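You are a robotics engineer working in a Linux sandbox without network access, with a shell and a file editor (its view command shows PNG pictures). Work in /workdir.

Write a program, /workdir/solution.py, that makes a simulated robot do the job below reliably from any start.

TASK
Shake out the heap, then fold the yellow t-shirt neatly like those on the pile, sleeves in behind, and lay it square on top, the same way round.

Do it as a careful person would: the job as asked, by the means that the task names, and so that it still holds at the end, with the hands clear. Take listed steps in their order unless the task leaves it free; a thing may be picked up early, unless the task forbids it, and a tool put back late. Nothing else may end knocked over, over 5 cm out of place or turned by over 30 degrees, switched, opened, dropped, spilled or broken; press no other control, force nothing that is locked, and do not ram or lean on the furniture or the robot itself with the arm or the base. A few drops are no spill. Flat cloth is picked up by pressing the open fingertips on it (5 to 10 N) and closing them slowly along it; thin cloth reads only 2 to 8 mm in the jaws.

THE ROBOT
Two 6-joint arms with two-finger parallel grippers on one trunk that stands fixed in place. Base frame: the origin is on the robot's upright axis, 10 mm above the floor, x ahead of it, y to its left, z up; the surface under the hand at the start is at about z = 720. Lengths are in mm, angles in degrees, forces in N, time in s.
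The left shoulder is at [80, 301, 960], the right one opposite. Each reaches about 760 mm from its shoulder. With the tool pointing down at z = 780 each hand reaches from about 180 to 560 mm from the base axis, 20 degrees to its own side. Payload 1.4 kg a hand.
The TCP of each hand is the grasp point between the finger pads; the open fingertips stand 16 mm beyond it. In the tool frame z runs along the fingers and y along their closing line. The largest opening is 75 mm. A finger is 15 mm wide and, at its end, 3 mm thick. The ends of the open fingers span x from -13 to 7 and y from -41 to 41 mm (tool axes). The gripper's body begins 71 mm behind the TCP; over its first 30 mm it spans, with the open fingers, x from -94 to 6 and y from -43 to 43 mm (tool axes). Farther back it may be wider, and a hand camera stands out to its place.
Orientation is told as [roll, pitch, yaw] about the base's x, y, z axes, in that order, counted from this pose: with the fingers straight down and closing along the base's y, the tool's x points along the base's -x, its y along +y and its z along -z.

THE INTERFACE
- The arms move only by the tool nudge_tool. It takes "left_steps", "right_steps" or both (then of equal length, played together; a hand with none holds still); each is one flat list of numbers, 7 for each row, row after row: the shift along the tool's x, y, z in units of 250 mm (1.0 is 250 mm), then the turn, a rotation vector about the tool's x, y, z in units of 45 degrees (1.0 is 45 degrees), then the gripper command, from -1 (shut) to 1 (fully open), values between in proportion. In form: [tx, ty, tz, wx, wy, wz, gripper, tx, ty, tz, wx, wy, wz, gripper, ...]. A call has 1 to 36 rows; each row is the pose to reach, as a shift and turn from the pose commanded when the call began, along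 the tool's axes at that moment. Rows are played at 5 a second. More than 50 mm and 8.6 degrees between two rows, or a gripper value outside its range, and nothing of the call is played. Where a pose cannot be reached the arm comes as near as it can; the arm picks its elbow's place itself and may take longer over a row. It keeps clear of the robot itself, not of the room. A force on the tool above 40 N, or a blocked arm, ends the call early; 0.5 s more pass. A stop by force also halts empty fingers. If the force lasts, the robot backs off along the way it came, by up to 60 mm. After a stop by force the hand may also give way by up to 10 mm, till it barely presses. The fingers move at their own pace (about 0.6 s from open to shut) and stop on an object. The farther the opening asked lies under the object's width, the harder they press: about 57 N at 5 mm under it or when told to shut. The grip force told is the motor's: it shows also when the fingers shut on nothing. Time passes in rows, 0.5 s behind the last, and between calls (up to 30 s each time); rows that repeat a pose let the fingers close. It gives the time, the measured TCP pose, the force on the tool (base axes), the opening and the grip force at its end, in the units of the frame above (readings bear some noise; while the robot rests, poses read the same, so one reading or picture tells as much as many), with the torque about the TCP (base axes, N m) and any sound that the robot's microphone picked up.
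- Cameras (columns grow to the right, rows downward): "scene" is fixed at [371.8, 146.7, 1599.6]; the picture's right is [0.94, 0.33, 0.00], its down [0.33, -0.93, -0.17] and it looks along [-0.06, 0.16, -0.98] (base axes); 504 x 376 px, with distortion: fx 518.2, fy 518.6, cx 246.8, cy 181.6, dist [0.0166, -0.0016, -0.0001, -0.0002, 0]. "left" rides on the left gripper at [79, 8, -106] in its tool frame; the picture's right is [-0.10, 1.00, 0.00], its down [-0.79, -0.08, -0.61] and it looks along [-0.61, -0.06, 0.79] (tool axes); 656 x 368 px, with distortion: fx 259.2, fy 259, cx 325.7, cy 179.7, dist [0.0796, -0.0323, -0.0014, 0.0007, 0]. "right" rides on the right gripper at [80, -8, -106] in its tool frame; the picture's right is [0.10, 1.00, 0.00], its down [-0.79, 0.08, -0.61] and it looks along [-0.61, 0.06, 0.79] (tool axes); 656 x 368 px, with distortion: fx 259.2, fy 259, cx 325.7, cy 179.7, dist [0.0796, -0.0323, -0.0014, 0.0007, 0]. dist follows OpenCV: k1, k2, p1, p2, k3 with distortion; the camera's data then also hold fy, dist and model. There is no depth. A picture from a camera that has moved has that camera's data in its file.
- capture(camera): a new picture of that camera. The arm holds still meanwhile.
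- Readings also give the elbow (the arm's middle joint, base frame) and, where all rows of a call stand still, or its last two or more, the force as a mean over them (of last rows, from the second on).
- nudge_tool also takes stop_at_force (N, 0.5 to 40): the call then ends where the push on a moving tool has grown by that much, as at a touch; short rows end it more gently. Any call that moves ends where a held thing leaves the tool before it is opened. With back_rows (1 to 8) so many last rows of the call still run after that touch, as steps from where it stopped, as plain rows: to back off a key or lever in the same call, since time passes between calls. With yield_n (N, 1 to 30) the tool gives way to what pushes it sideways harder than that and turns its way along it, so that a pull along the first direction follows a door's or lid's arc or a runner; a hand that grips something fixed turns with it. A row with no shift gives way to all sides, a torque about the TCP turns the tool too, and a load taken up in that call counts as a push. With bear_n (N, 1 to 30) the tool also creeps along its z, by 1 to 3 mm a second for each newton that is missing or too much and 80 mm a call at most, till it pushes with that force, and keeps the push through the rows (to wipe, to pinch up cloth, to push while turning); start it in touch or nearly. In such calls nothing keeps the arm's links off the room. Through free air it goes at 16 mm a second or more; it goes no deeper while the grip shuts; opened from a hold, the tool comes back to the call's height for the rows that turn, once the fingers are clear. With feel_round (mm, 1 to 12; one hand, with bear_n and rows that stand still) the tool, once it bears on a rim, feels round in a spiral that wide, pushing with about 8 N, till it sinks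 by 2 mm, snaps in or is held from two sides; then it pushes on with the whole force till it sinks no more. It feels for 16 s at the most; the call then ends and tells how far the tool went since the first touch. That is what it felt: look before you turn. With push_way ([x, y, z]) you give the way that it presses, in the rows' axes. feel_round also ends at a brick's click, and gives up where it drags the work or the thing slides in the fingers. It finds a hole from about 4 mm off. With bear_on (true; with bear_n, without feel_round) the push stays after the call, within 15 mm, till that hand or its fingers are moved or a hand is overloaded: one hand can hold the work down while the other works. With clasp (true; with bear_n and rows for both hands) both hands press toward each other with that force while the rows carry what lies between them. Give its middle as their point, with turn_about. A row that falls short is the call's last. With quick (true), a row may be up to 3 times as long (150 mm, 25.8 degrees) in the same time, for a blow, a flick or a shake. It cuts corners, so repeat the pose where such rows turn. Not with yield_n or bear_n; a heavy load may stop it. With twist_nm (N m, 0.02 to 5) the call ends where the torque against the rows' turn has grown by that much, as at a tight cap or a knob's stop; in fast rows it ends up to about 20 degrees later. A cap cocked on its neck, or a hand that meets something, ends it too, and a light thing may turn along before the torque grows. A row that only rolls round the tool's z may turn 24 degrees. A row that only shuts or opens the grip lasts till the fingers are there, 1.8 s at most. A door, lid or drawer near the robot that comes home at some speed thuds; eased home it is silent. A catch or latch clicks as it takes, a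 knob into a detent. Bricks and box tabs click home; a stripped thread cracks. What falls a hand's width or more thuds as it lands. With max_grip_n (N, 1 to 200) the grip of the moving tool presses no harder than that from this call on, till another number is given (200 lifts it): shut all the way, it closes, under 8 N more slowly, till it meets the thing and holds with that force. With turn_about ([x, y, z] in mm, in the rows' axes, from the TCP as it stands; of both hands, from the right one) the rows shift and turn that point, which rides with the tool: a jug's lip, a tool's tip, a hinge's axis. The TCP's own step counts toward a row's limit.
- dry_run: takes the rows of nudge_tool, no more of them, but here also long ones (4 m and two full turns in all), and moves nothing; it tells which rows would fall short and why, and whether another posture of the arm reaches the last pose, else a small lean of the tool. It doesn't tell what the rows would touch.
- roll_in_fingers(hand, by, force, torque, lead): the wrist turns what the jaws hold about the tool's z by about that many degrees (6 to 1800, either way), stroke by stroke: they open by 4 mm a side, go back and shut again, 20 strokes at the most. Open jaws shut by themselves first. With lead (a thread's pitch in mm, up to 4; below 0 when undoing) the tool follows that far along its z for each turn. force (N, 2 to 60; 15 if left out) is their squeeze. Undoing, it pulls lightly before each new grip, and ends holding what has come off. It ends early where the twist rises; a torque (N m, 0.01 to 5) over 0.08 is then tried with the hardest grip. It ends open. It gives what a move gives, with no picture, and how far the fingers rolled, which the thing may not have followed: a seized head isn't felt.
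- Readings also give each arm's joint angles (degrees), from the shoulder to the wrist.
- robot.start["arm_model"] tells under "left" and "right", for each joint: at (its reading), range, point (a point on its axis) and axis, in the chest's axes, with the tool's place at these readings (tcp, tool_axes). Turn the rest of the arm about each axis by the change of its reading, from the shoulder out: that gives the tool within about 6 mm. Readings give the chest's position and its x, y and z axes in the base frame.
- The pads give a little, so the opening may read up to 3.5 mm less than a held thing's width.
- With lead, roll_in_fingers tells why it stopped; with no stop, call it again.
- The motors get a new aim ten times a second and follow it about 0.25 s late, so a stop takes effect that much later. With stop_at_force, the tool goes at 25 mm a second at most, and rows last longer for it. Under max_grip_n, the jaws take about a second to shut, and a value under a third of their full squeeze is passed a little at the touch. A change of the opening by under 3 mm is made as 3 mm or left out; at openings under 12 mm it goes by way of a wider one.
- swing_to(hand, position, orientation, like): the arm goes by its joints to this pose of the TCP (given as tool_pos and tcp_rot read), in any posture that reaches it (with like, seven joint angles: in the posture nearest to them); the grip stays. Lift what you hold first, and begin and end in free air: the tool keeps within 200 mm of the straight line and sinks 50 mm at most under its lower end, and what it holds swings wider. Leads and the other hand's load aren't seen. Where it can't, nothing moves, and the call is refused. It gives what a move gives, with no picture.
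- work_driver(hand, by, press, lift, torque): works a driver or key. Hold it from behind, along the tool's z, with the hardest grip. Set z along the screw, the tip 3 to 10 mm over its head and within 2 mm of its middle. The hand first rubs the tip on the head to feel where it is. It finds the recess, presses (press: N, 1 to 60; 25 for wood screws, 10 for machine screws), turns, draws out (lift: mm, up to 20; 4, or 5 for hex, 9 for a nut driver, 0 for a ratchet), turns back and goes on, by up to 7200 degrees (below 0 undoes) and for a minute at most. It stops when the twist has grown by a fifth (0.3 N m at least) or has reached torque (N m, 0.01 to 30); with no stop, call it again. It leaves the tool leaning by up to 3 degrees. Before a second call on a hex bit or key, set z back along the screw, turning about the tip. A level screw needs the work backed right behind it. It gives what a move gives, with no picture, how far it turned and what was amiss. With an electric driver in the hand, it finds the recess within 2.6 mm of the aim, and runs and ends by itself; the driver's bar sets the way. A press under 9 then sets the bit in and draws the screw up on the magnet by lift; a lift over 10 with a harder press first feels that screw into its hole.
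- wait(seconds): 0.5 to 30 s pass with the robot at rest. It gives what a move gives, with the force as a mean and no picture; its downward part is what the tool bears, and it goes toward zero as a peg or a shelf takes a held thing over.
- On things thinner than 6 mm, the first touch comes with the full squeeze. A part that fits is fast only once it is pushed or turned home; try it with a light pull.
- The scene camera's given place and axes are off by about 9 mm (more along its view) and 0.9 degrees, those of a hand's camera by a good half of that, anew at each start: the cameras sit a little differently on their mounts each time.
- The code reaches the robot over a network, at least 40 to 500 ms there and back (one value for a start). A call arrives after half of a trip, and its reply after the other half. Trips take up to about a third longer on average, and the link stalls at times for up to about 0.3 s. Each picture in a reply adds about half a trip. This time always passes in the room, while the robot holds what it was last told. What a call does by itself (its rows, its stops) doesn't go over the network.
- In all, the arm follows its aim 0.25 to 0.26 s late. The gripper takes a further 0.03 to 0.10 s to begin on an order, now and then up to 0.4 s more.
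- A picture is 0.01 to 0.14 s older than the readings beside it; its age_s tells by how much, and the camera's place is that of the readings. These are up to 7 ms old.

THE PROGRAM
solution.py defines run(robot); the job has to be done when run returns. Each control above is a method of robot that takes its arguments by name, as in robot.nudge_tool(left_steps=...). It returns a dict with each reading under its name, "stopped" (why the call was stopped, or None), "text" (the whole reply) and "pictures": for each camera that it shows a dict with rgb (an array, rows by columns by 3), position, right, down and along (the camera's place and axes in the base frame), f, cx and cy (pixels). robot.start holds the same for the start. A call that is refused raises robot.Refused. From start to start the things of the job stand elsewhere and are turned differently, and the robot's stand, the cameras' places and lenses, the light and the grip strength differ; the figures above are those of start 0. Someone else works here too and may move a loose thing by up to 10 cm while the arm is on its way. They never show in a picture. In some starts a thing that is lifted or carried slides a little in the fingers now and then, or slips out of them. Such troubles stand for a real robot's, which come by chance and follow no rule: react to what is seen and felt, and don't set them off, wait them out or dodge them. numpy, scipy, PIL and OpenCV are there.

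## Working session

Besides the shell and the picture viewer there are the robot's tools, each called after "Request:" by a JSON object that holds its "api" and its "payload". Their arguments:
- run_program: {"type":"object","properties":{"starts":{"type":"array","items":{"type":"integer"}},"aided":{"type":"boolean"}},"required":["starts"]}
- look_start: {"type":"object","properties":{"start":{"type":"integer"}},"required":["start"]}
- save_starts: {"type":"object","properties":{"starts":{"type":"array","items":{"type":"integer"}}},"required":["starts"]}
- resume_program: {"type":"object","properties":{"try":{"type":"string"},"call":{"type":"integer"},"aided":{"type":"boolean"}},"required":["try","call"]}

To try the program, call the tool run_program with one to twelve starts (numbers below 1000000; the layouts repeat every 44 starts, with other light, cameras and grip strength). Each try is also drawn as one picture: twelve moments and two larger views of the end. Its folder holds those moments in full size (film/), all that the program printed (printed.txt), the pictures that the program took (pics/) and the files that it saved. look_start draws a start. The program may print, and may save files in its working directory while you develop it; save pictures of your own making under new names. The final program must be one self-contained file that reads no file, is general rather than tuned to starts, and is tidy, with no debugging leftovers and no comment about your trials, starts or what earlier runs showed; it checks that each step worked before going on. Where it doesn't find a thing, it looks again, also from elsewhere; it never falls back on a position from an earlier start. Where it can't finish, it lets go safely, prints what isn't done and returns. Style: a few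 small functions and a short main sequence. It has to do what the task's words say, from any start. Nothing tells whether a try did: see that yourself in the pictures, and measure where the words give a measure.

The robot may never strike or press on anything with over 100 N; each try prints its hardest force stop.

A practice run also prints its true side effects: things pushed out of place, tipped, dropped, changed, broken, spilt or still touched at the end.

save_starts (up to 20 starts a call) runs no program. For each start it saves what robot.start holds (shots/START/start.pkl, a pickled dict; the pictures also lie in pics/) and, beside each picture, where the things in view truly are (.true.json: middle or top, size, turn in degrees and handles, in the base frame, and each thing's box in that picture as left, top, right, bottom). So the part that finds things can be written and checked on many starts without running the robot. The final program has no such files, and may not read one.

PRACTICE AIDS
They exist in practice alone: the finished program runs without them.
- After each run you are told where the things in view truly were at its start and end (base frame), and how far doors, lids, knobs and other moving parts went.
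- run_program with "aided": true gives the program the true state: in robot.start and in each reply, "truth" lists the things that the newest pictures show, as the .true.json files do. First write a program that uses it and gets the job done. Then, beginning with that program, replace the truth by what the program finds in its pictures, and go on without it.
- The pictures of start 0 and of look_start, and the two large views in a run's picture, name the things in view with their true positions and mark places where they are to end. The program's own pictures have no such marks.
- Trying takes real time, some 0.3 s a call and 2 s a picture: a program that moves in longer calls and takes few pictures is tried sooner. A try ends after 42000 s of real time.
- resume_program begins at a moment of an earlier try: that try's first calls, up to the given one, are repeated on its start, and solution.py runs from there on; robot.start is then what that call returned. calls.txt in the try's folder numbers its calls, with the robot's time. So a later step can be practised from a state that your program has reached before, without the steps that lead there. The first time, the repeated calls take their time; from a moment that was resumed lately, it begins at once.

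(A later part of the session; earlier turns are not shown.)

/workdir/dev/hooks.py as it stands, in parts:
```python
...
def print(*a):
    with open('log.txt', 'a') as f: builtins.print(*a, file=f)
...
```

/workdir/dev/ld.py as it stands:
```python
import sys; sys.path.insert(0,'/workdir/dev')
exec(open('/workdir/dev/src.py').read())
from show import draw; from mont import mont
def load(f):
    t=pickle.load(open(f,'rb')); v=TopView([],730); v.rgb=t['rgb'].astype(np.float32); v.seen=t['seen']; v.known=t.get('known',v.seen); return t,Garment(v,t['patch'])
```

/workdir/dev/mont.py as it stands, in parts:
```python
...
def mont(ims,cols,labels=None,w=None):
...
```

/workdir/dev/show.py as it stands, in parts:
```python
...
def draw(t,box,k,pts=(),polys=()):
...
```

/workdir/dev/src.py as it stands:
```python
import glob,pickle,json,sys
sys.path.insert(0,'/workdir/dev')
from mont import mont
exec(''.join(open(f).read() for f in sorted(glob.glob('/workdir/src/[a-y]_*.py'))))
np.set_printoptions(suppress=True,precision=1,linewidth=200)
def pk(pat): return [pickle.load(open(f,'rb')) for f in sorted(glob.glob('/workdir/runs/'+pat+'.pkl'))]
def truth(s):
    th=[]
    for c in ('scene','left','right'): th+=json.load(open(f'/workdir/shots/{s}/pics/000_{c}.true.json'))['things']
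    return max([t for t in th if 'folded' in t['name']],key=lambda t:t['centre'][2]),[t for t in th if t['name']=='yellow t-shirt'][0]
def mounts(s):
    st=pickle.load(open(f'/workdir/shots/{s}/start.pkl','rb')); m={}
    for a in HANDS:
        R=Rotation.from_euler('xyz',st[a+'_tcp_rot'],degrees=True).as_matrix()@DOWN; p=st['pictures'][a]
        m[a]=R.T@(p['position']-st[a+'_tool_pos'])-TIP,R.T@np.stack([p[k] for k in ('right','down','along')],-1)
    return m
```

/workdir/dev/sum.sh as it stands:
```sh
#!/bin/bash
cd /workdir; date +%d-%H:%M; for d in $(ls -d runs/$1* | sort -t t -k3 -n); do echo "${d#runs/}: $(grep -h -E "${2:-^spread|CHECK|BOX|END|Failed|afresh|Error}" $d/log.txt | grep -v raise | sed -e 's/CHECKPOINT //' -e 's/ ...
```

Request:
{"api": "run_program", "payload": {"starts": [100,101,102,103,104,105,106,107,65,67,73,75]}}

```text
start 100: the program ran to its end; ended at 471 s after 323 calls; force stops 0; side effects: none; picture: runs/101_start100/film.png
truly, at the start (base frame, mm): yellow t-shirt middle [444.0, 323.0, 769.0], its own corners (two of the hem, then the upper outer ends) [[447.0, 244.0, 738.0], [439.0, 316.0, 738.0], [542.0, 372.0, 738.0], [366.0, 270.0, 738.0]], the middle of its top edge [467.0, 407.0, 742.0], 20% lying open; folded yellow t-shirt middle [362.0, 49.0, 768.0], turned -116.0 degrees; folded yellow t-shirt middle [371.0, 53.0, 747.0], turned -119.0 degrees
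truly, at the end (base frame, mm): yellow t-shirt middle [356.0, 53.0, 792.0], its own corners (two of the hem, then the upper outer ends) [[421.0, 42.0, 788.0], [407.0, 21.0, 788.0], [415.0, 73.0, 803.0], [356.0, 77.0, 796.0]], the middle of its top edge [457.0, -3.0, 780.0], 27% lying open

start 101: the program ran to its end; ended at 475 s after 327 calls; force stops 0; side effects: none; picture: runs/101_start101/film.png
truly, at the start (base frame, mm): yellow t-shirt middle [456.0, 337.0, 765.0], its own corners (two of the hem, then the upper outer ends) [[460.0, 258.0, 734.0], [451.0, 330.0, 734.0], [554.0, 386.0, 734.0], [379.0, 283.0, 734.0]], the middle of its top edge [479.0, 421.0, 738.0], 20% lying open; folded yellow t-shirt middle [386.0, 31.0, 764.0], turned -104.0 degrees; folded yellow t-shirt middle [396.0, 30.0, 743.0], turned -107.0 degrees
truly, at the end (base frame, mm): yellow t-shirt middle [374.0, 34.0, 787.0], its own corners (two of the hem, then the upper outer ends) [[442.0, 35.0, 785.0], [410.0, 2.0, 786.0], [420.0, 67.0, 797.0], [365.0, 39.0, 780.0]], the middle of its top edge [480.0, -6.0, 776.0], 28% lying open

start 102: the program ran to its end; ended at 484 s after 320 calls; force stops 0; side effects: none; picture: runs/101_start102/film.png
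truly, at the start (base frame, mm): yellow t-shirt middle [369.0, 302.0, 758.0], its own corners (two of the hem, then the upper outer ends) [[376.0, 223.0, 728.0], [365.0, 295.0, 728.0], [466.0, 354.0, 727.0], [294.0, 245.0, 727.0]], the middle of its top edge [389.0, 387.0, 731.0], 20% lying open; folded yellow t-shirt middle [344.0, -106.0, 758.0], turned -87.0 degrees; folded yellow t-shirt middle [354.0, -102.0, 736.0], turned -90.0 degrees; laundry basket middle [639.0, -44.0, 769.0], turned -92.0 degrees
truly, at the end (base frame, mm): yellow t-shirt middle [332.0, -107.0, 780.0], its own corners (two of the hem, then the upper outer ends) [[399.0, -103.0, 777.0], [382.0, -119.0, 777.0], [360.0, -60.0, 782.0], [334.0, -104.0, 784.0]], the middle of its top edge [449.0, -116.0, 770.0], 28% lying open; folded yellow t-shirt middle [344.0, -105.0, 758.0], turned -87.0 degrees

start 103: the program ran to its end; ended at 1162 s after 741 calls; force stops 0; side effects: none; picture: runs/101_start103/film.png
truly, at the start (base frame, mm): yellow t-shirt middle [413.0, 278.0, 755.0], its own corners (two of the hem, then the upper outer ends) [[410.0, 357.0, 724.0], [418.0, 284.0, 724.0], [314.0, 230.0, 724.0], [491.0, 331.0, 724.0]], the middle of its top edge [389.0, 194.0, 728.0], 20% lying open; folded yellow t-shirt middle [303.0, -72.0, 754.0], turned -107.0 degrees; folded yellow t-shirt middle [313.0, -71.0, 733.0], turned -110.0 degrees; laundry basket middle [661.0, -35.0, 765.0], turned -92.0 degrees
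truly, at the end (base frame, mm): yellow t-shirt middle [296.0, -71.0, 777.0], its own corners (two of the hem, then the upper outer ends) [[374.0, -69.0, 774.0], [349.0, -104.0, 772.0], [351.0, -55.0, 787.0], [299.0, -53.0, 779.0]], the middle of its top edge [398.0, -111.0, 766.0], 29% lying open

start 104: the program ran to its end; ended at 571 s after 312 calls; force stops 0; side effects: none; picture: runs/101_start104/film.png
truly, at the start (base frame, mm): yellow t-shirt middle [422.0, 298.0, 766.0], its own corners (two of the hem, then the upper outer ends) [[428.0, 219.0, 736.0], [418.0, 291.0, 736.0], [519.0, 350.0, 736.0], [346.0, 242.0, 736.0]], the middle of its top edge [442.0, 383.0, 740.0], 20% lying open; folded yellow t-shirt middle [425.0, -104.0, 766.0], turned -74.0 degrees; folded yellow t-shirt middle [435.0, -91.0, 745.0], turned -76.0 degrees
truly, at the end (base frame, mm): yellow t-shirt middle [412.0, -102.0, 789.0], its own corners (two of the hem, then the upper outer ends) [[474.0, -68.0, 784.0], [468.0, -91.0, 785.0], [454.0, -59.0, 792.0], [391.0, -78.0, 791.0]], the middle of its top edge [509.0, -75.0, 778.0], 28% lying open

start 105: the program ran to its end; ended at 428 s after 303 calls; force stops 0; side effects: none; picture: runs/101_start105/film.png
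truly, at the start (base frame, mm): yellow t-shirt middle [433.0, 192.0, 765.0], its own corners (two of the hem, then the upper outer ends) [[430.0, 271.0, 735.0], [438.0, 199.0, 734.0], [334.0, 146.0, 734.0], [511.0, 245.0, 734.0]], the middle of its top edge [409.0, 109.0, 738.0], 20% lying open; folded yellow t-shirt middle [351.0, -211.0, 764.0], turned -79.0 degrees; folded yellow t-shirt middle [362.0, -199.0, 743.0], turned -82.0 degrees
truly, at the end (base frame, mm): yellow t-shirt middle [339.0, -209.0, 786.0], its own corners (two of the hem, then the upper outer ends) [[404.0, -165.0, 785.0], [399.0, -214.0, 783.0], [379.0, -173.0, 794.0], [333.0, -187.0, 783.0]], the middle of its top edge [457.0, -196.0, 776.0], 30% lying open; folded yellow t-shirt middle [351.0, -210.0, 764.0], turned -79.0 degrees; folded yellow t-shirt middle [362.0, -198.0, 743.0], turned -82.0 degrees

start 106: the program ran to its end; ended at 532 s after 321 calls; force stops 0; side effects: none; picture: runs/101_start106/film.png
truly, at the start (base frame, mm): yellow t-shirt middle [384.0, 325.0, 761.0], its own corners (two of the hem, then the upper outer ends) [[394.0, 247.0, 730.0], [380.0, 318.0, 730.0], [478.0, 381.0, 730.0], [311.0, 265.0, 730.0]], the middle of its top edge [400.0, 410.0, 734.0], 20% lying open; folded yellow t-shirt middle [350.0, 23.0, 760.0], turned -109.0 degrees; folded yellow t-shirt middle [358.0, 28.0, 739.0], turned -112.0 degrees; laundry basket middle [659.0, -27.0, 771.0], turned -86.0 degrees
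truly, at the end (base frame, mm): yellow t-shirt middle [339.0, 31.0, 783.0], its own corners (two of the hem, then the upper outer ends) [[404.0, 40.0, 779.0], [387.0, 4.0, 778.0], [375.0, 35.0, 792.0], [340.0, 25.0, 785.0]], the middle of its top edge [431.0, -17.0, 772.0], 28% lying open

start 107: the program ran to its end; ended at 455 s after 315 calls; force stops 0; side effects: none; picture: runs/101_start107/film.png
truly, at the start (base frame, mm): yellow t-shirt middle [468.0, 332.0, 752.0], its own corners (two of the hem, then the upper outer ends) [[472.0, 253.0, 722.0], [464.0, 325.0, 722.0], [567.0, 381.0, 722.0], [391.0, 278.0, 722.0]], the middle of its top edge [492.0, 416.0, 726.0], 20% lying open; folded yellow t-shirt middle [382.0, -12.0, 752.0], turned -74.0 degrees; folded yellow t-shirt middle [391.0, -1.0, 731.0], turned -76.0 degrees
truly, at the end (base frame, mm): yellow t-shirt middle [365.0, -15.0, 775.0], its own corners (two of the hem, then the upper outer ends) [[431.0, 22.0, 778.0], [420.0, 0.0, 771.0], [402.0, 26.0, 781.0], [359.0, -7.0, 767.0]], the middle of its top edge [471.0, 9.0, 764.0], 29% lying open

start 65: the program ran to its end; ended at 522 s after 330 calls; force stops 0; side effects: none; picture: runs/101_start65/film.png
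truly, at the start (base frame, mm): yellow t-shirt middle [376.0, 370.0, 752.0], its own corners (two of the hem, then the upper outer ends) [[389.0, 292.0, 722.0], [372.0, 362.0, 722.0], [468.0, 430.0, 722.0], [306.0, 307.0, 722.0]], the middle of its top edge [388.0, 455.0, 725.0], 20% lying open; folded yellow t-shirt middle [332.0, 49.0, 752.0], turned -115.0 degrees; folded yellow t-shirt middle [341.0, 53.0, 730.0], turned -117.0 degrees
truly, at the end (base frame, mm): yellow t-shirt middle [312.0, 68.0, 776.0], its own corners (two of the hem, then the upper outer ends) [[382.0, 55.0, 767.0], [266.0, 114.0, 763.0], [296.0, -3.0, 763.0], [312.0, 82.0, 773.0]], the middle of its top edge [428.0, -3.0, 764.0], 30% lying open

start 67: the program ran to its end; ended at 786 s after 482 calls; force stops 0; side effects: none; picture: runs/101_start67/film.png
truly, at the start (base frame, mm): yellow t-shirt middle [415.0, 232.0, 757.0], its own corners (two of the hem, then the upper outer ends) [[411.0, 153.0, 727.0], [410.0, 225.0, 727.0], [518.0, 270.0, 727.0], [333.0, 186.0, 727.0]], the middle of its top edge [447.0, 313.0, 731.0], 20% lying open; folded yellow t-shirt middle [316.0, -179.0, 757.0], turned -86.0 degrees; folded yellow t-shirt middle [329.0, -168.0, 736.0], turned -88.0 degrees
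truly, at the end (base frame, mm): yellow t-shirt middle [318.0, -172.0, 781.0], its own corners (two of the hem, then the upper outer ends) [[381.0, -135.0, 781.0], [371.0, -187.0, 778.0], [339.0, -125.0, 785.0], [308.0, -168.0, 774.0]], the middle of its top edge [426.0, -174.0, 769.0], 27% lying open; folded yellow t-shirt middle [316.0, -179.0, 757.0], turned -86.0 degrees; folded yellow t-shirt middle [329.0, -168.0, 736.0], turned -88.0 degrees

start 73: the program ran to its end; ended at 671 s after 388 calls; force stops 0; side effects: none; picture: runs/101_start73/film.png
truly, at the start (base frame, mm): yellow t-shirt middle [406.0, 302.0, 764.0], its own corners (two of the hem, then the upper outer ends) [[412.0, 223.0, 734.0], [402.0, 295.0, 734.0], [504.0, 353.0, 733.0], [330.0, 246.0, 733.0]], the middle of its top edge [427.0, 386.0, 737.0], 20% lying open; folded yellow t-shirt middle [342.0, -90.0, 763.0], turned -106.0 degrees; folded yellow t-shirt middle [352.0, -89.0, 742.0], turned -108.0 degrees
truly, at the end (base frame, mm): yellow t-shirt middle [330.0, -84.0, 786.0], its own corners (two of the hem, then the upper outer ends) [[396.0, -105.0, 784.0], [387.0, -103.0, 781.0], [378.0, -60.0, 784.0], [329.0, -40.0, 795.0]], the middle of its top edge [444.0, -125.0, 775.0], 30% lying open

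start 75: the program ran to its end; ended at 430 s after 283 calls; force stops 0; side effects: none; picture: runs/101_start75/film.png
truly, at the start (base frame, mm): yellow t-shirt middle [417.0, 286.0, 755.0], its own corners (two of the hem, then the upper outer ends) [[413.0, 365.0, 725.0], [421.0, 293.0, 724.0], [317.0, 238.0, 724.0], [494.0, 339.0, 724.0]], the middle of its top edge [393.0, 203.0, 728.0], 20% lying open; folded yellow t-shirt middle [359.0, -18.0, 754.0], turned -95.0 degrees; folded yellow t-shirt middle [368.0, -18.0, 733.0], turned -97.0 degrees
truly, at the end (base frame, mm): yellow t-shirt middle [354.0, -14.0, 778.0], its own corners (two of the hem, then the upper outer ends) [[427.0, 17.0, 772.0], [425.0, -37.0, 776.0], [368.0, 1.0, 778.0], [333.0, 22.0, 784.0]], the middle of its top edge [464.0, -25.0, 766.0], 28% lying open
```

```bash
cd /workdir && cp -r src src101 && W=70 dev/sum.sh 101 'BOX|^neat|^END|afresh|again:|Error|TimeUp|^spread|^scoop' | head -40; python3 dev/neat.py 101 end 4
```

```text
05-07:02
101_start65: spread [211. 472.] -2 [418, 425];BOX [409. 169.];neat [11. 9.] [-10. -6.] [15. 9.] 121 0.06;scoop 36 6.5 6.5;END [-4.7 2.4] -3;neat [17. 8.] [ -6. -11.] [7. 6.] 123 0.06;
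101_start67: spread [225. 423.] 2 [382, 377];spread [224. 437.] 3 [417, 413];trying again: stopped in row 3 (left hand): the held thing left the to;BOX [407. 173.];neat [-2. 5.] [-16. -7.] [15. 6.] 121 0.08;scoop 30 8.2 7.3;END [8.6 2.5] 2;neat [-3. 9.] [-17. -9.] [7. 4.] 120 0.06;
101_start73: spread [226. 465.] 4 [428, 428];BOX [415. 161.];neat [ 4. 14.] [-23. -3.] [11. 6.] 130 0.06;scoop 38 7.7 6.6;END [0.6 0.2] 2;neat [ 7. 17.] [-21. -6.] [13. 3.] 130 0.07;
101_start75: spread [211. 444.] 3 [427, 428];BOX [412. 174.];neat [-12. 7.] [-22. -3.] [10. 5.] 124 0.06;scoop 37 7.4 7.4;END [ 3.5 -0.4] 2;neat [-2. 12.] [-20. -2.] [6. 5.] 124 0.05;
101_start100: spread [229. 462.] 1 [422, 421];BOX [407. 164.];neat [3. 1.] [-9. -7.] [13. 6.] 116 0.05;scoop 31 6.7 4.8;scoop 39 6.7;END [ 2.8 -3.6] 1;neat [4. 4.] [-10. -4.] [8. 5.] 116 0.07;
101_start101: spread [225. 451.] 2 [424, 417];BOX [402. 169.];neat [1. 3.] [-13. -3.] [13. 4.] 120 0.05;scoop 31 6.3 5.9;END [-2.4 -1.9] -2;neat [1. 6.] [-8. -2.] [9. 3.] 113 0.05;
101_start102: spread [229. 481.] -4 [412, 419];BOX [410. 164.];neat [ 2. -7.] [-14. -0.] [14. 7.] 119 0.06;trying again: the folded shirt is not of the pile's size;neat [ 2. -6.] [-14. 1.] [14. 7.] 119 0.06;scoop 30 6.0 6.5;END [-0.6 -2.2] -2;neat [9. 5.] [-13. 1.] [7. 4.] 124 0.05;
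101_start103: spread [230. 456.] 3 [413, 422];BOX [403. 172.];neat [-4. 11.] [-16. -2.] [9. 6.] 118 0.07;scoop 36 6.8 5.0;scoop 44 5.8;END [ 0.5 -2. ] -3;neat [ 2. 10.] [-10. -3.] [10. 7.] 115 0.3;trying again: the folded shirt is not smooth;starting afresh: [216. 286.] is out of the left hand's reach;starting afresh: [216. 290.] is out of the left hand's reach;spread [228. 458.] 3 [423, 425];BOX [408. 178.];neat [ 1. 16.] [-15. -2.] [12. 4.] 119 0.05;scoop 36 6.5 6.1;END [ 1.3 -5.4] -1;neat [-1. 14.] [-13. -8.] [9. 4.] 116 0.06;
101_start104: spread [231. 454.] 0 [406, 410];BOX [387. 167.];neat [-1. 10.] [-6. -1.] [10. 7.] 106 0.04;scoop 35 7.9 7.3;END [-4.9 2.7] -2;neat [-2. 11.] [-2. 0.] [7. 5.] 100 0.06;
101_start105: spread [229. 443.] 3 [423, 423];BOX [412. 177.];neat [ 6. 14.] [-10. -2.] [9. 5.] 118 0.05;scoop 38 8.6 7.0;END [1. 0.4] -2;neat [ 7. 14.] [-16. -3.] [6. 4.] 123 0.07;
101_start106: spread [225. 470.] -6 [402, 405];BOX [388. 161.];neat [-5. -1.] [-2. -4.] [13. 8.] 96 0.06;scoop 33 7.2 6.6;END [-2.5 0.3] 0;neat [-2. 11.] [ 0. -6.] [7. 4.] 103 0.07;
101_start107: spread [226. 485.] -4 [420, 417];BOX [393. 165.];neat [-4. 9.] [-8. -4.] [13. 6.] 111 0.05;scoop 34 6.8 6.6;END [-3.6 2.4] -3;neat [ 1. 10.] [-7. -3.] [13. 4.] 106 0.08;
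```

View /workdir/view/a.png

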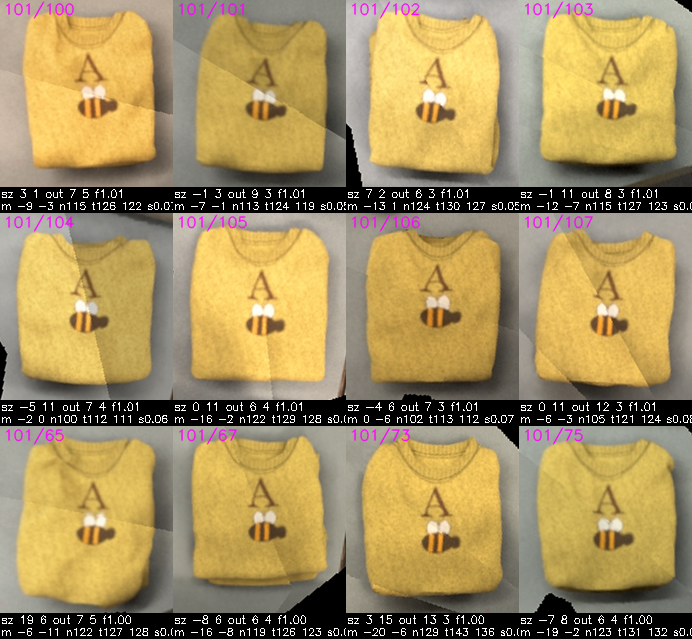

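```bash
cd /workdir && cat dev/seq.py; cat dev/stereo.py | head -60; ls runs/101_start65/*.top; grep -v '^\[' runs/101_start65/log.txt | cut -c1-150 | head -60
```

```text
# seq.py run tags starts ncols k [box]: one row per start
import sys,glob,pickle,cv2,numpy as np; sys.path.insert(0,'/workdir/dev')
from show import draw; from mont import mont
run,tags,starts,n,k=sys.argv[1:6]; n=int(n); box=[float(v) for v in sys.argv[6:10]] or (180,720,100,740)
ims=[];lab=[]
for s in starts.split(','):
    fs=sorted(sum([glob.glob(f'/workdir/runs/{run}_start{s}/*_{t}.top') for t in tags.split(',')],[])); fs=fs[:n] if n>0 else fs[n:]
    for f in fs:
        t=pickle.load(open(f,'rb')); b=box
        if len(box)<4:
            i,j=np.nonzero(t['patch']); c=t['low']+t['cell']*np.array([i.min()+i.max(),j.min()+j.max()])/2; b=[c[0]-box[0],c[0]+box[0],c[1]-box[-1],c[1]+box[-1]]
        ims.append(draw(t,b,float(k))); lab.append(f'{s} '+f.split('/')[-1][:3])
    for _ in range(abs(n)-len(fs)): ims.append(np.zeros((8,8,3),np.uint8)); lab.append('')
W=max(i.shape[1] for i in ims)
cv2.imwrite('/workdir/view/a.png',mont(ims,abs(n)*max(1,1400//(W*abs(n))),lab))
# stereo.py runs tags [cols] -> view/b.png: colour + height (0..60) per packet
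exec(open('/workdir/dev/src.py').read())
from multiprocessing import Pool
def hm(f):
    t=pickle.load(open(f,'rb')); end='end' in f.split('/')[-1]; base=t['zt']+(t['ph'] if end else 0); c=np.array(t['near'],float)
    box=Box(c,t['pb'][1] if end else 0); g=np.arange(-140,140,1.4); U,W=np.meshgrid(g,g[10:-10],indexing='ij'); xy=c+U[...,None]*box.axes[0]+W[...,None]*box.axes[1]
    zs=np.arange(-46 if end else -6,76,2.); cost=[];cols=[]
    for z in zs:
        I=[];M=[];C=[]
        for p in t['P']:
            px=project(p,p['place'],p['axes'],np.dstack([xy,np.full(U.shape,base+z)])).astype('f'); im=cv2.remap(p['rgb'].astype('f'),px,None,cv2.INTER_CUBIC); C.append(im)
            a=cv2.GaussianBlur(np.log(np.maximum(im,0)+10),(0,0),.7); I.append(a-cv2.GaussianBlur(a,(0,0),5)*.9); M.append(cv2.remap(p['free'],px,None,cv2.INTER_NEAREST).astype('f'))
        I,M,C=map(np.array,(I,M,C)); n=M.sum(0); w=(M/np.maximum(n,1))[...,None]; m=(I*w).sum(0)
        d=(I-m)*M[...,None]; d-=np.array([cv2.GaussianBlur(x,(0,0),4) for x in d])
        e=np.where(n>1,np.minimum((d*d).sum((0,3))/np.maximum(n-1,1),.01),.004)
        v=cv2.GaussianBlur(np.minimum(((m-cv2.GaussianBlur(m,(0,0),3))**2).sum(-1),.02),(0,0),3.5)
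        e=cv2.GaussianBlur(e,(0,0),3.5); cost.append(e/(e+v)); cols.append((C*w).sum(0))
    cost=np.array(cost); tot=0; pen=np.minimum(.06*abs(np.subtract.outer(*[np.arange(len(zs))]*2))**1.3,1.5).astype('f')
    for ax in (1,2):
        for sg in (1,-1):
            A=np.moveaxis(cost,ax,0)[::sg].astype('f').copy()
            for i in range(1,len(A)): A[i]+=(A[i-1][None]+pen[...,None]).min(1)-A[i-1].min(0)
            tot=tot+np.moveaxis(A[::sg],0,ax)
    k=ndimage.median_filter(tot.argmin(0),5); H=zs[k]; rgb=np.take_along_axis(np.array(cols),k[None,...,None],0)[0]
    r,gr,b=cv2.split(cv2.GaussianBlur(rgb,(0,0),1)); y=ndimage.binary_fill_holes((np.minimum(r,gr)-b>.26*(r+12))&(gr-b>.5*(r-b)))
    y=ndimage.binary_opening(y&(H>-4 if end else True),iterations=2); L,n=ndimage.label(y); y=L==L[100,90]; inner=ndimage.binary_erosion(y,iterations=10)
    st=np.percentile(H[inner],[10,50,90,99.5]).astype(int); ext=[int(x) for x in (U[y].min(),U[y].max(),W[y].min(),W[y].max())]
    hc=cv2.applyColorMap(np.uint8(np.clip(H/60*255,0,255)),cv2.COLORMAP_TURBO)*y[...,None].astype(np.uint8); im=np.uint8(np.clip(rgb[...,::-1]*200/np.median(r[y]),0,255)).copy()
    if end:
        for a in (im,hc): cv2.rectangle(a,(90-67,100-80),(90+67,100+83),(255,0,255),1)
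    return np.vstack([im[::-1,::-1],hc[::-1,::-1]]),f"{f.split('/')[-2].replace('_start','/')} {f.split('_')[-1][:-7]}",f"h{st.tolist()} u{ext[:2]} v{ext[2:]} {ext[1]-ext[0]}x{ext[3]-ext[2]} fill {y.sum()*1.96/(ext[1]-ext[0])/(ext[3]-ext[2]):.2f}"
if __name__=='__main__':
    ds=sorted(sum([glob.glob(f'/workdir/runs/{r}'+('' if 'start' in r else '*')) for r in sys.argv[1].split(',')],[]),key=lambda d:(d.split('/')[-1][:3],int(d.split('start')[-1])))
    fs=[f for tag in sys.argv[2].split(',') for d in ds for f in sorted(glob.glob(f'{d}/*_{tag}.stereo'))]
    cv2.setNumThreads(1); R=Pool(4).map(hm,fs)
    for r in R: print(r[1],r[2] if 'end' in r[1] else r[2].split(' u')[0])
    cv2.imwrite('/workdir/view/b.png',mont([r[0] for r in R],int(sys.argv[3]) if len(sys.argv)>3 else 8,[r[1] for r in R]))
runs/101_start65/062_cal.top
runs/101_start65/068_cal.top
runs/101_start65/091_spread.top
runs/101_start65/102_spread.top
runs/101_start65/113_spread.top
runs/101_start65/136_spread.top
runs/101_start65/150_spread.top
runs/101_start65/168_spread.top
runs/101_start65/182_spread.top
runs/101_start65/196_right.top
runs/101_start65/208_right.top
runs/101_start65/216_right.top
runs/101_start65/224_right.top
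runs/101_start65/234_right.top
runs/101_start65/244_sides.top
runs/101_start65/252_sides.top
runs/101_start65/275_across.top
runs/101_start65/281_across.top
runs/101_start65/313_end.top
patch [296.  72.] 0.32773346
right found 12
left found 12
fit 0.79 [-0.   0.1 -0.2 -0.9  2.  -3.2 -7.4  2.7  0.6  0.4  0.   0.1  7.7 -2.4 -5.1] [-0.  -0.2  0.4  1.5  1.8 -4.6  7.4 -2.7 -0.6 -0.2  0.   0.1  8.
pile [323.2  66.5] -24 [212.  179.5] 28 [-32.2   0.5]
CHECKPOINT spread 85
CHECKPOINT spread 91
ends [292. 308.] [466. 442.] True
span 460
span 460
CHECKPOINT spread 136
laid off [ 18. -30.] -2 678.0
CHECKPOINT spread 150
laid off [ 13. -17.] -4 667.0
flap left 96 [382.6 482.9]
flap right 101 [372.8 289.1]
CHECKPOINT spread 168
CHECKPOINT spread 182
spread [211. 472.] -2 [418, 425]
CHECKPOINT right 182
place [210.9 471.8] -2.3271856150003405 0.9448888888888889
turn in [566. 308.] [ 361.5 -149.2] [365.  -22.5] 40
turn in [364. 280.] [ 160.8 -185.4] [110.   36.5] 40
near [221. 478.] [626. 458.] 0.95
near [290. 445.] [671. 307.] 0.95
near [267. 293.] [672. 317.] 0.96
near [267. 290.] [672. 307.] 0.96
CHECKPOINT sides 234
place [257.5 289.5] 2.378515699966606 0.9569377990430622
turn in [612. 442.] [360.5 137.6] [365.   22.5] 40
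turn in [418. 484.] [168.4 187.7] [110.  -46.5] 40
CHECKPOINT across 252
BOX [409. 169.]
flat 277 -1 6
flat 114 -18 -2
flat 243 -25 -5
flat 113 0 -1
CHECKPOINT across 271
neat [11.  9.] [-10.  -6.] [15.  9.] 121 0.06
pile [323.9  63.1] -24 [214.3 177.8] 36 [-35.3   0.5]
edge left -1.2139409148572184
edge right 1.0523970890297107
scoop 36 6.5 6.5
CHECKPOINT end 293
END [-4.7  2.4] -3
neat [17.  8.] [ -6. -11.] [7. 6.] 123 0.06
```

View /workdir/runs/101_start65/film.png

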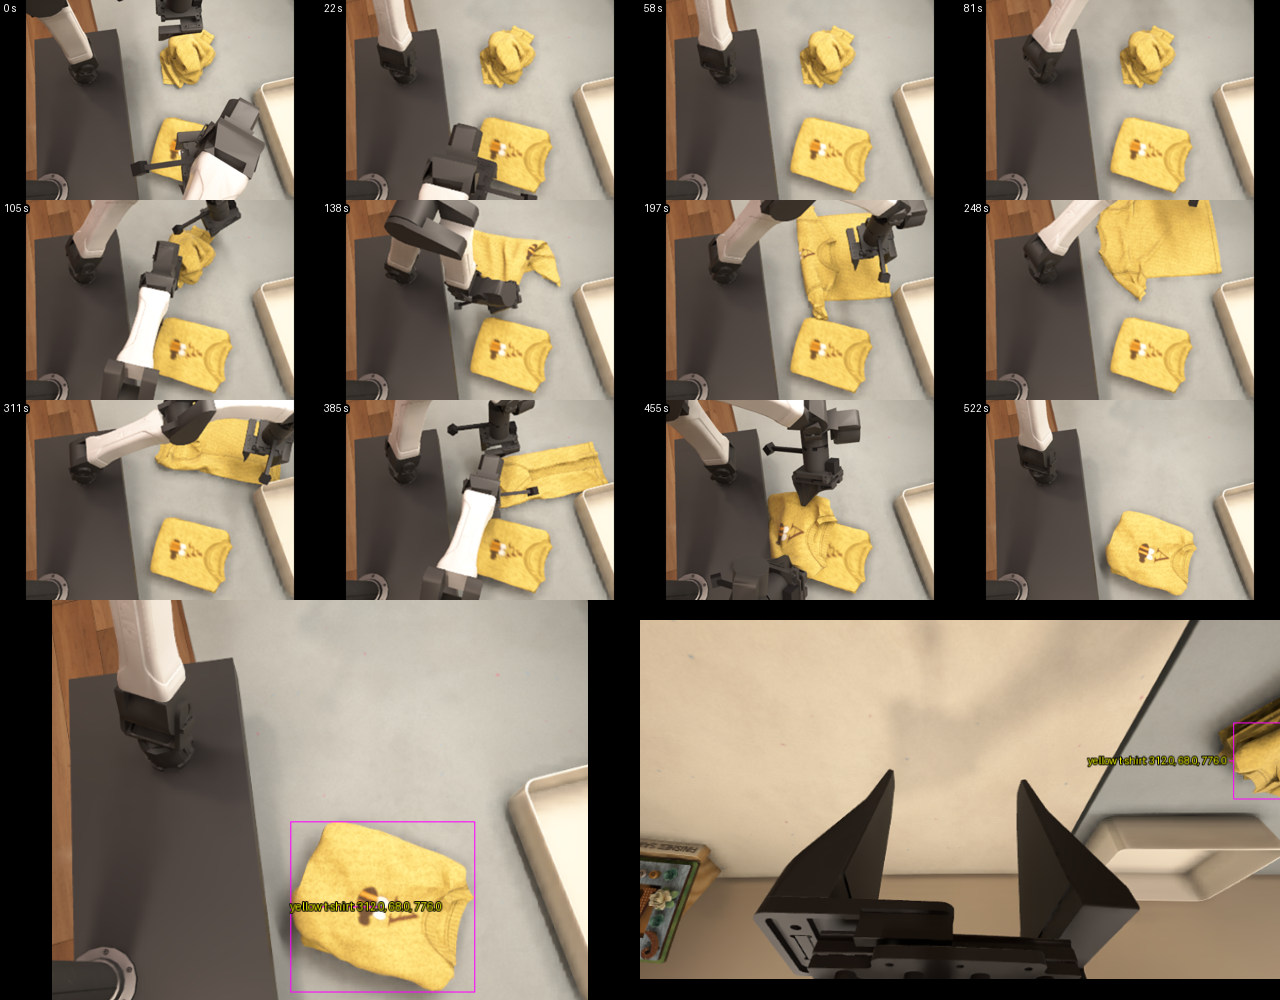

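```bash
cd /workdir && python3 dev/stereo.py 101 end 6 | head -14; python3 dev/seq.py 101 spread,right,sides,across 65 -10 0.5; ls runs/101_start65/*over*.png; grep -A14 '^scoop' runs/101_start65/log.txt | cut -c1-170 | head -20; cat dev/cat.py; python3 dev/cat.py
```

```text
101/65 end h[10, 24, 40, 46] u[-127, 123] v[-96, 99] 250x195 fill 0.86
101/67 end h[12, 18, 24, 26] u[-97, 119] v[-99, 99] 216x198 fill 0.89
101/73 end h[14, 22, 30, 74] u[-111, 124] v[-100, 100] 235x200 fill 0.90
101/75 end h[16, 22, 28, 34] u[-106, 117] v[-99, 96] 223x195 fill 0.91
101/100 end h[16, 24, 30, 74] u[-109, 113] v[-95, 92] 222x187 fill 0.90
101/101 end h[14, 22, 28, 32] u[-113, 121] v[-95, 91] 234x186 fill 0.90
101/102 end h[20, 28, 32, 74] u[-116, 120] v[-96, 93] 236x189 fill 0.89
101/103 end h[12, 22, 26, 30] u[-107, 119] v[-106, 102] 226x208 fill 0.85
101/104 end h[14, 22, 28, 60] u[-111, 112] v[-97, 99] 223x196 fill 0.91
101/105 end h[14, 18, 22, 68] u[-113, 119] v[-100, 105] 232x205 fill 0.91
101/106 end h[12, 20, 28, 70] u[-114, 112] v[-97, 96] 226x193 fill 0.92
101/107 end h[16, 24, 30, 34] u[-113, 116] v[-97, 103] 229x200 fill 0.85
runs/101_start65/289_over_scene.png
scoop 36 6.5 6.5
[286 t=450 w=1930] L [333 364 231] l31 e[ 0 -3 -1] g6.1 R [326 231 225] l31 e[ 1  1 -6] g6.1 
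[287 t=453 w=1971] L [262 166 231] l31 e[ 0 -1 -1] g6.1 R [201  47 232] l31 e[1 3 0] g6.1 
[288 t=455 w=1994] L [263 166 204] l31 e[ 0 -1  2] g6.1 R [201  46 204] l31 e[0 2 2] g6.1 
[290 t=460 w=2065] L [383 105  53] l1 e[ 2 -2  5] g6.1 R [324 -13  53] l1 e[5 2 5] g6.1 
[291 t=463 w=2096] L [405 156 128] l-1 e[-2 -3 -3] g39.8 R [293 -68 128] l-1 e[ 0  0 -3] g40.1 
[292 t=466 w=2097] L [229 639 217] l10 e[-1 -1 -5] g74.8 
CHECKPOINT end 293
[294 t=468 w=2098] R [354   4  97] l-0 e[ 1 -2 -4] g74.8 
[295 t=470 w=2120] R [353   4  99] l-0 e[-1 -2 -2] g74.8 
[296 t=471 w=2123] R [386  78 102] l-0 e[ 0 -1  1] g74.8 
[297 t=474 w=2144] R [387  79  99] l-0 e[ 1  0 -2] g74.8 
[298 t=476 w=2147] R [308  25  98] l-0 e[-4  0 -3] g74.8 
[299 t=478 w=2172] R [310  24  98] l-0 e[-2  0 -3] g74.8 
[300 t=479 w=2177] R [345  97 103] l-0 e[0 0 1] g74.8 
import cv2,numpy as np
I=[cv2.imread(f'/workdir/view/{n}.png') for n in 'ab']; W=max(i.shape[1] for i in I)
cv2.imwrite('/workdir/view/a.png',np.vstack([cv2.copyMakeBorder(i,0,0,0,W-i.shape[1],0) for i in I]))
```

View /workdir/view/a.png

```text
read_image /workdir/view/a.png failed: ret.returncode=1, ret.stderr=b'convert: the picture is 12800x1880 pixels; each side may be at most 4096\n'
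```

```bash
cd /workdir && python3 dev/seq.py 101 spread,right,sides,across 65 -10 4.6; python3 dev/cat.py; python3 - <<'E'
import cv2,numpy as np
a=cv2.imread('/workdir/view/a.png'); o=cv2.imread('/workdir/runs/101_start65/289_over_scene.png')
print(a.shape)
a[-300:,-300:]=o[76:376,120:420]
cv2.imwrite('/workdir/view/a.png',a)
E
```

```text
(918, 1400, 3)
```

View /workdir/view/a.png

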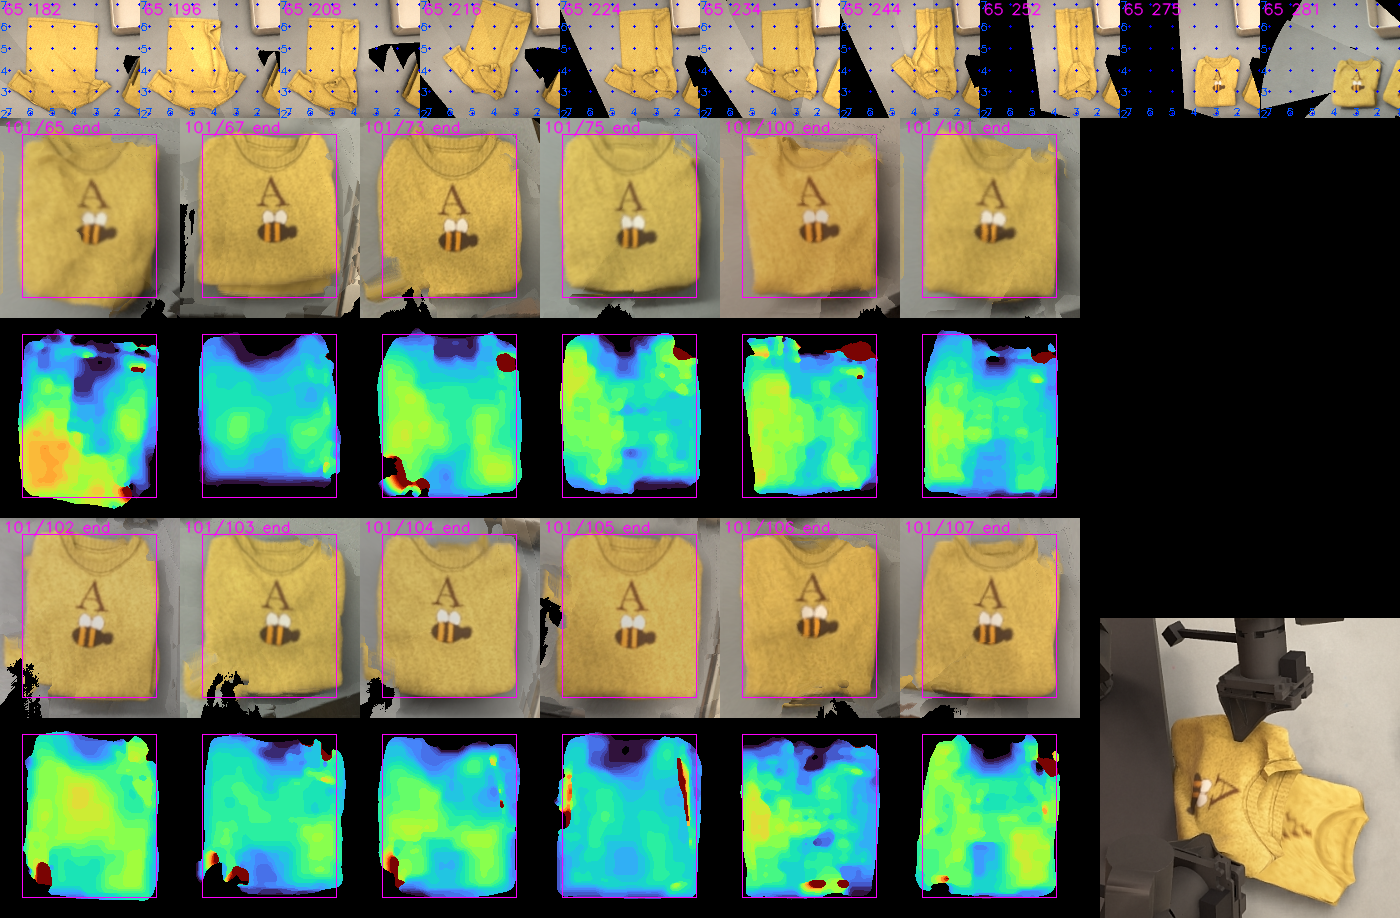

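```bash
cd /workdir && ls runs/101_start65/2[5-9]*.png | xargs -n1 basename | tr '\n' ' '; python3 - <<'E'
import cv2,glob,numpy as np,sys
sys.path.insert(0,'dev'); from mont import mont
fs=sorted(glob.glob('runs/101_start65/*roll_scene.png'))
ims=[cv2.resize(cv2.imread(f)[60:260,230:504],None,fx=1.25,fy=1.25,interpolation=cv2.INTER_CUBIC) for f in fs]
fs2=sorted(glob.glob('runs/101_start65/2[56]*_across_left.png'))
ims+=[cv2.resize(cv2.imread(f),(342,192),interpolation=cv2.INTER_AREA) for f in fs2[:4]]
cv2.imwrite('view/b.png',mont(ims,4,[f.split('/')[-1][:3] for f in fs+fs2[:4]]))
E
python3 dev/seq.py 101 spread,right,sides,across 65 -4 1.4 230; python3 dev/cat.py
```

```text
250_sides_left.png 252_sides_left.png 257_roll_scene.png 258_across_left.png 260_roll_scene.png 261_across_left.png 263_roll_scene.png 264_across_left.png 266_roll_scene.png 267_across_left.png 273_across_left.png 275_across_left.png 279_across_right.png 281_across_right.png 283_across_left.png 283_l.glimpse.png 284_across_right.png 284_r.glimpse.png 289_over_scene.png 
```

View /workdir/view/a.png

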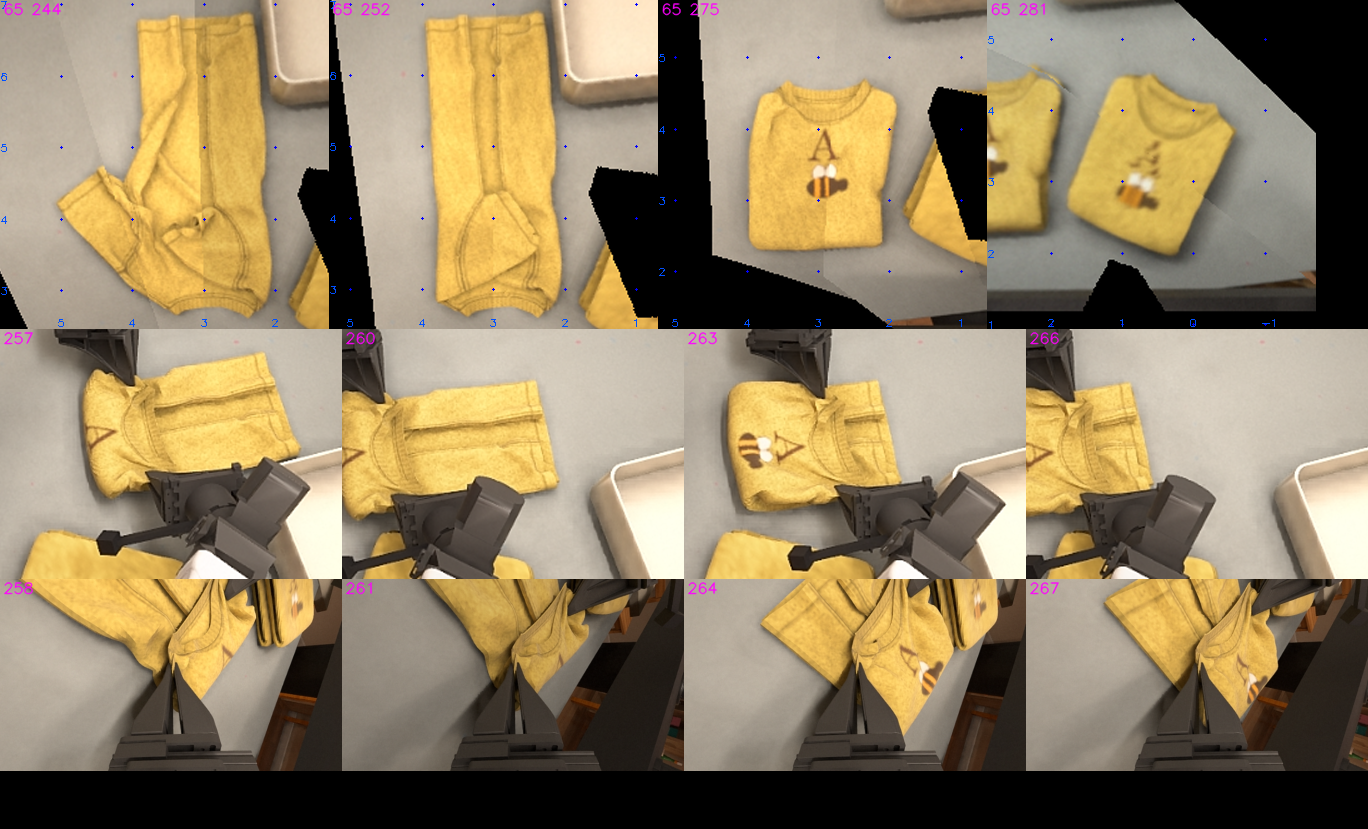

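```bash
cd /workdir && python3 - <<'E'
import cv2,glob,numpy as np,sys,pickle
sys.path.insert(0,'dev'); from mont import mont; from show import draw
ims=[];lab=[]
for f in sorted(glob.glob('runs/101_start*/*over_scene.png')):
    t=pickle.load(open(glob.glob(f.rsplit('/',1)[0]+'/*end.stereo')[0],'rb'))
    import json
    j=json.load(open(f[:-3]+'json')); p=np.array([*t['pb'][0]-[60,0],j['zt']+130])-j['position']
    u=j['f']*(p@j['right'])/(p@j['along'])+j['cx']; v=j['f']*(p@j['down'])/(p@j['along'])+j['cy']
    ims.append(cv2.getRectSubPix(cv2.imread(f),(200,200),(u,v))); lab.append(f.split('start')[1][:7])
f=sorted(glob.glob('runs/101_start103/*_end.top'))[0]; t=pickle.load(open(f,'rb'))
ims.append(draw(t,[160,450,-215,75],1.45)); lab.append('103 end1')
cv2.imwrite('view/a.png',mont(ims,7,lab))
E
for r in 097 098; do for d in runs/${r}_*; do grep -A1 '^END' $d/log.txt | grep -v TRUE >/dev/null; echo -n "${d#*start}: "; grep '^neat' $d/log.txt | cut -d']' -f1 | sed 's/neat//' | tr '\n' ' '; echo; done; done | tr -s ' ' | head -30
```

```text
103: [-1. 9. [-3. 11. 
104: [-0. 11. [ 1. 16. 
105: [4. 8. [ 2. 12. 
46: [6. 4. [6. 6. 
52: [10. 3. [ 8. 11. 
53: [ 8. 17. [ 8. 19. 
56: 
57: [ 4. 14. [ 5. 20. 
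58: [1. 4. [1. 4. [ 4. 12. 
91: [2. 8. [-2. 12. 
93: [ 5. 17. [ 1. 17. 
99: 
20: [7. 5. [ 5. 12. 
21: 
22: [6. 5. [13. -0. 
23: 
24: [-4. 9. [-1. 12. 
25: 
26: [10. 6. [2. 9. 
27: [-4. 2. [3. 5. 
28: [8. 7. [8. 7. 
29: [-0. 18. [ 4. 13. 
30: [9. 7. [ 5. 11. 
31: [-11. 15. [ 2. 25. 
```

View /workdir/view/a.png

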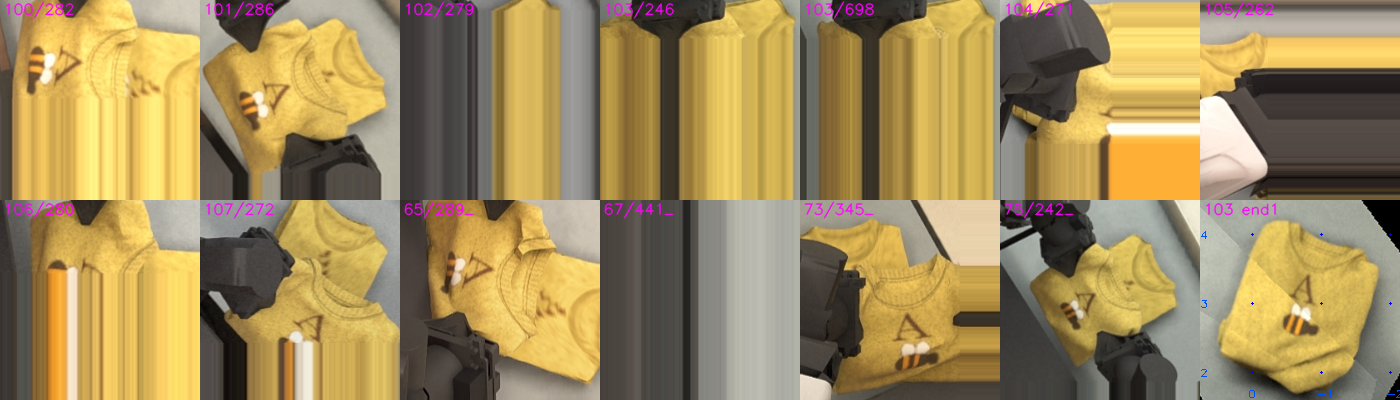

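```bash
cd /workdir && head -50 dev/fake.py; grep -B6 -A3 'out of the left' runs/101_start103/log.txt | cut -c1-140 | head -40; python3 dev/seq.py 101 spread 103 -14 3.2
```

```text
"""kinematic stand-in: python3 dev/fake.py <<E code using rig E"""
import sys,io,contextlib; sys.path.insert(0,'/workdir/dev')
import colfit as CF
exec(open('/workdir/dev/src.py').read())
BALLS=np.load('/workdir/dev/balls.npy')
class Fake:
    class Refused(Exception): pass
    def __init__(s,n=2):
        s.start=pickle.load(open(f'/workdir/shots/{n}/start.pkl','rb')); s.r=dict(s.start); s.m=mounts(n); s.verbose=1; s.t=0
    def pose(s,a):
        R=Rotation.from_euler('xyz',s.r[a+'_tcp_rot'],degrees=True).as_matrix()@DOWN; return np.array(s.r[a+'_tool_pos']),R
    def swing_to(s,**k): return s.r
    def capture(s,camera):
        p,R=s.pose(camera); o,C=s.m[camera]; C=R@C
        return {'pictures':{camera:dict(s.start['pictures'][camera],position=p+R@(TIP+o),right=C[:,0],down=C[:,1],along=C[:,2])}}
    def nudge_tool(s,quick=False,**k):
        P0={a:s.pose(a) for a in HANDS}; G=[]; low=[]; near=[]; ln={a:[] for a in HANDS}
        for i in range(len(next(iter(k.values())))//7):
            for a in HANDS:
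                if a+'_steps' in k:
                    r=np.array(k[a+'_steps'][7*i:7*i+7]); p,R=P0[a]; p=p+R@r[:3]*250; R=R@Rotation.from_rotvec(r[3:6]*45,degrees=True).as_matrix(); q,Q=s.pose(a)
                    assert length(p-q)<(150 if quick else 50) and np.degrees(Rotation.from_matrix(Q.T@R).magnitude())<(25.8 if quick else 8.6)
                    s.r[a+'_tool_pos']=p; s.r[a+'_tcp_rot']=Rotation.from_matrix(R@DOWN).as_euler('xyz',degrees=True); s.r[a+'_gripper_width']=max(7,(r[6]+1)*37.5)
                    c=p+R@(TIP+LENS); low.append(c[2]-730); near.append(min(c[0],p[0]-23) if abs(p[1])<520 and min(c[2],p[2])<900 else 999); ln[a].append(-Rotation.from_matrix(R@DOWN).as_euler('ZYX',degrees=True)[1])
            P=[s.pose(a) for a in HANDS]
            G.append(CF.gap(BALLS,np.array([[np.vstack([p+R@TIP,R.T,CF.chain(a,p+R@TIP,R)]) for a,(p,R) in zip(HANDS,P)]]))[0])
        s.t+=.2*len(G)+.7
        if s.verbose or min(G)<15 or min(near)<192 or min(low)<35: print(f'rows {len(G)} gap {min(G):.0f}@{np.argmin(G)} camh {min(low):.0f} camx {min(near):.0f}',*[f'{a[0]} {s.pose(a)[0].round()} lean {min(v):.0f}..{max(v):.0f}' for a,v in ln.items() if v])
        return s.r
hands=snap=checkpoint=keep=glimpse=stage=lambda *a,**k:0
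V=lambda n,*o:o[-1]
robot=Fake(); rig=Rig(robot)
def rect(box):
    v=TopView([],730); return Garment(v,box.covers(v.xy))
if __name__=='__main__': exec(sys.stdin.read())
[398 t=612 w=2926] L [277 647 345] l-18 e[-1  1 -2] g74.5 
[399] survey spread area 87100 print 0.040 
CHECKPOINT spread 399
ends [216. 286.] [516. 552.] False
[400 t=615 w=2930] L [215 286  47] l-18 e[-1  0 -1] g28.1 
[401 t=621 w=2961] L [215 288  17] l-29 e[-1  2  1] g3.2 
starting afresh: [216. 286.] is out of the left hand's reach
[402 t=623 w=2972] L [215 287  17] l-28 e[-1  1  0] g50.0 R [ 290 -480  241] l10 e[ 0  0 -1] g50.0 
[403 t=625 w=2980] L [228 642 224] l10 e[-2  2  2] g74.9 
[405 t=627 w=2982] R [ 290 -480  241] l10 e[ 0  0 -1] g74.9 
--
[415 t=636 w=2987] L [470 305 350] l-18 e[ 1 -2  3] g74.9 
[416] survey spread area 86464 print 0.044 
CHECKPOINT spread 416
ends [216. 290.] [516. 550.] False
[417 t=639 w=2990] L [217 288  47] l-18 e[ 1 -2 -1] g28.1 
[418 t=644 w=3019] L [215 290  17] l-28 e[-1  0  0] g3.2 
starting afresh: [216. 290.] is out of the left hand's reach
[419 t=646 w=3030] L [214 290  17] l-28 e[-2  0  0] g50.4 R [ 290 -480  241] l10 e[0 0 0] g50.0 
[420 t=648 w=3036] L [226 637 219] l10 e[-4 -3 -3] g74.9 
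[422 t=650 w=3037] R [ 290 -480  242] l10 e[0 0 0] g74.9 
```

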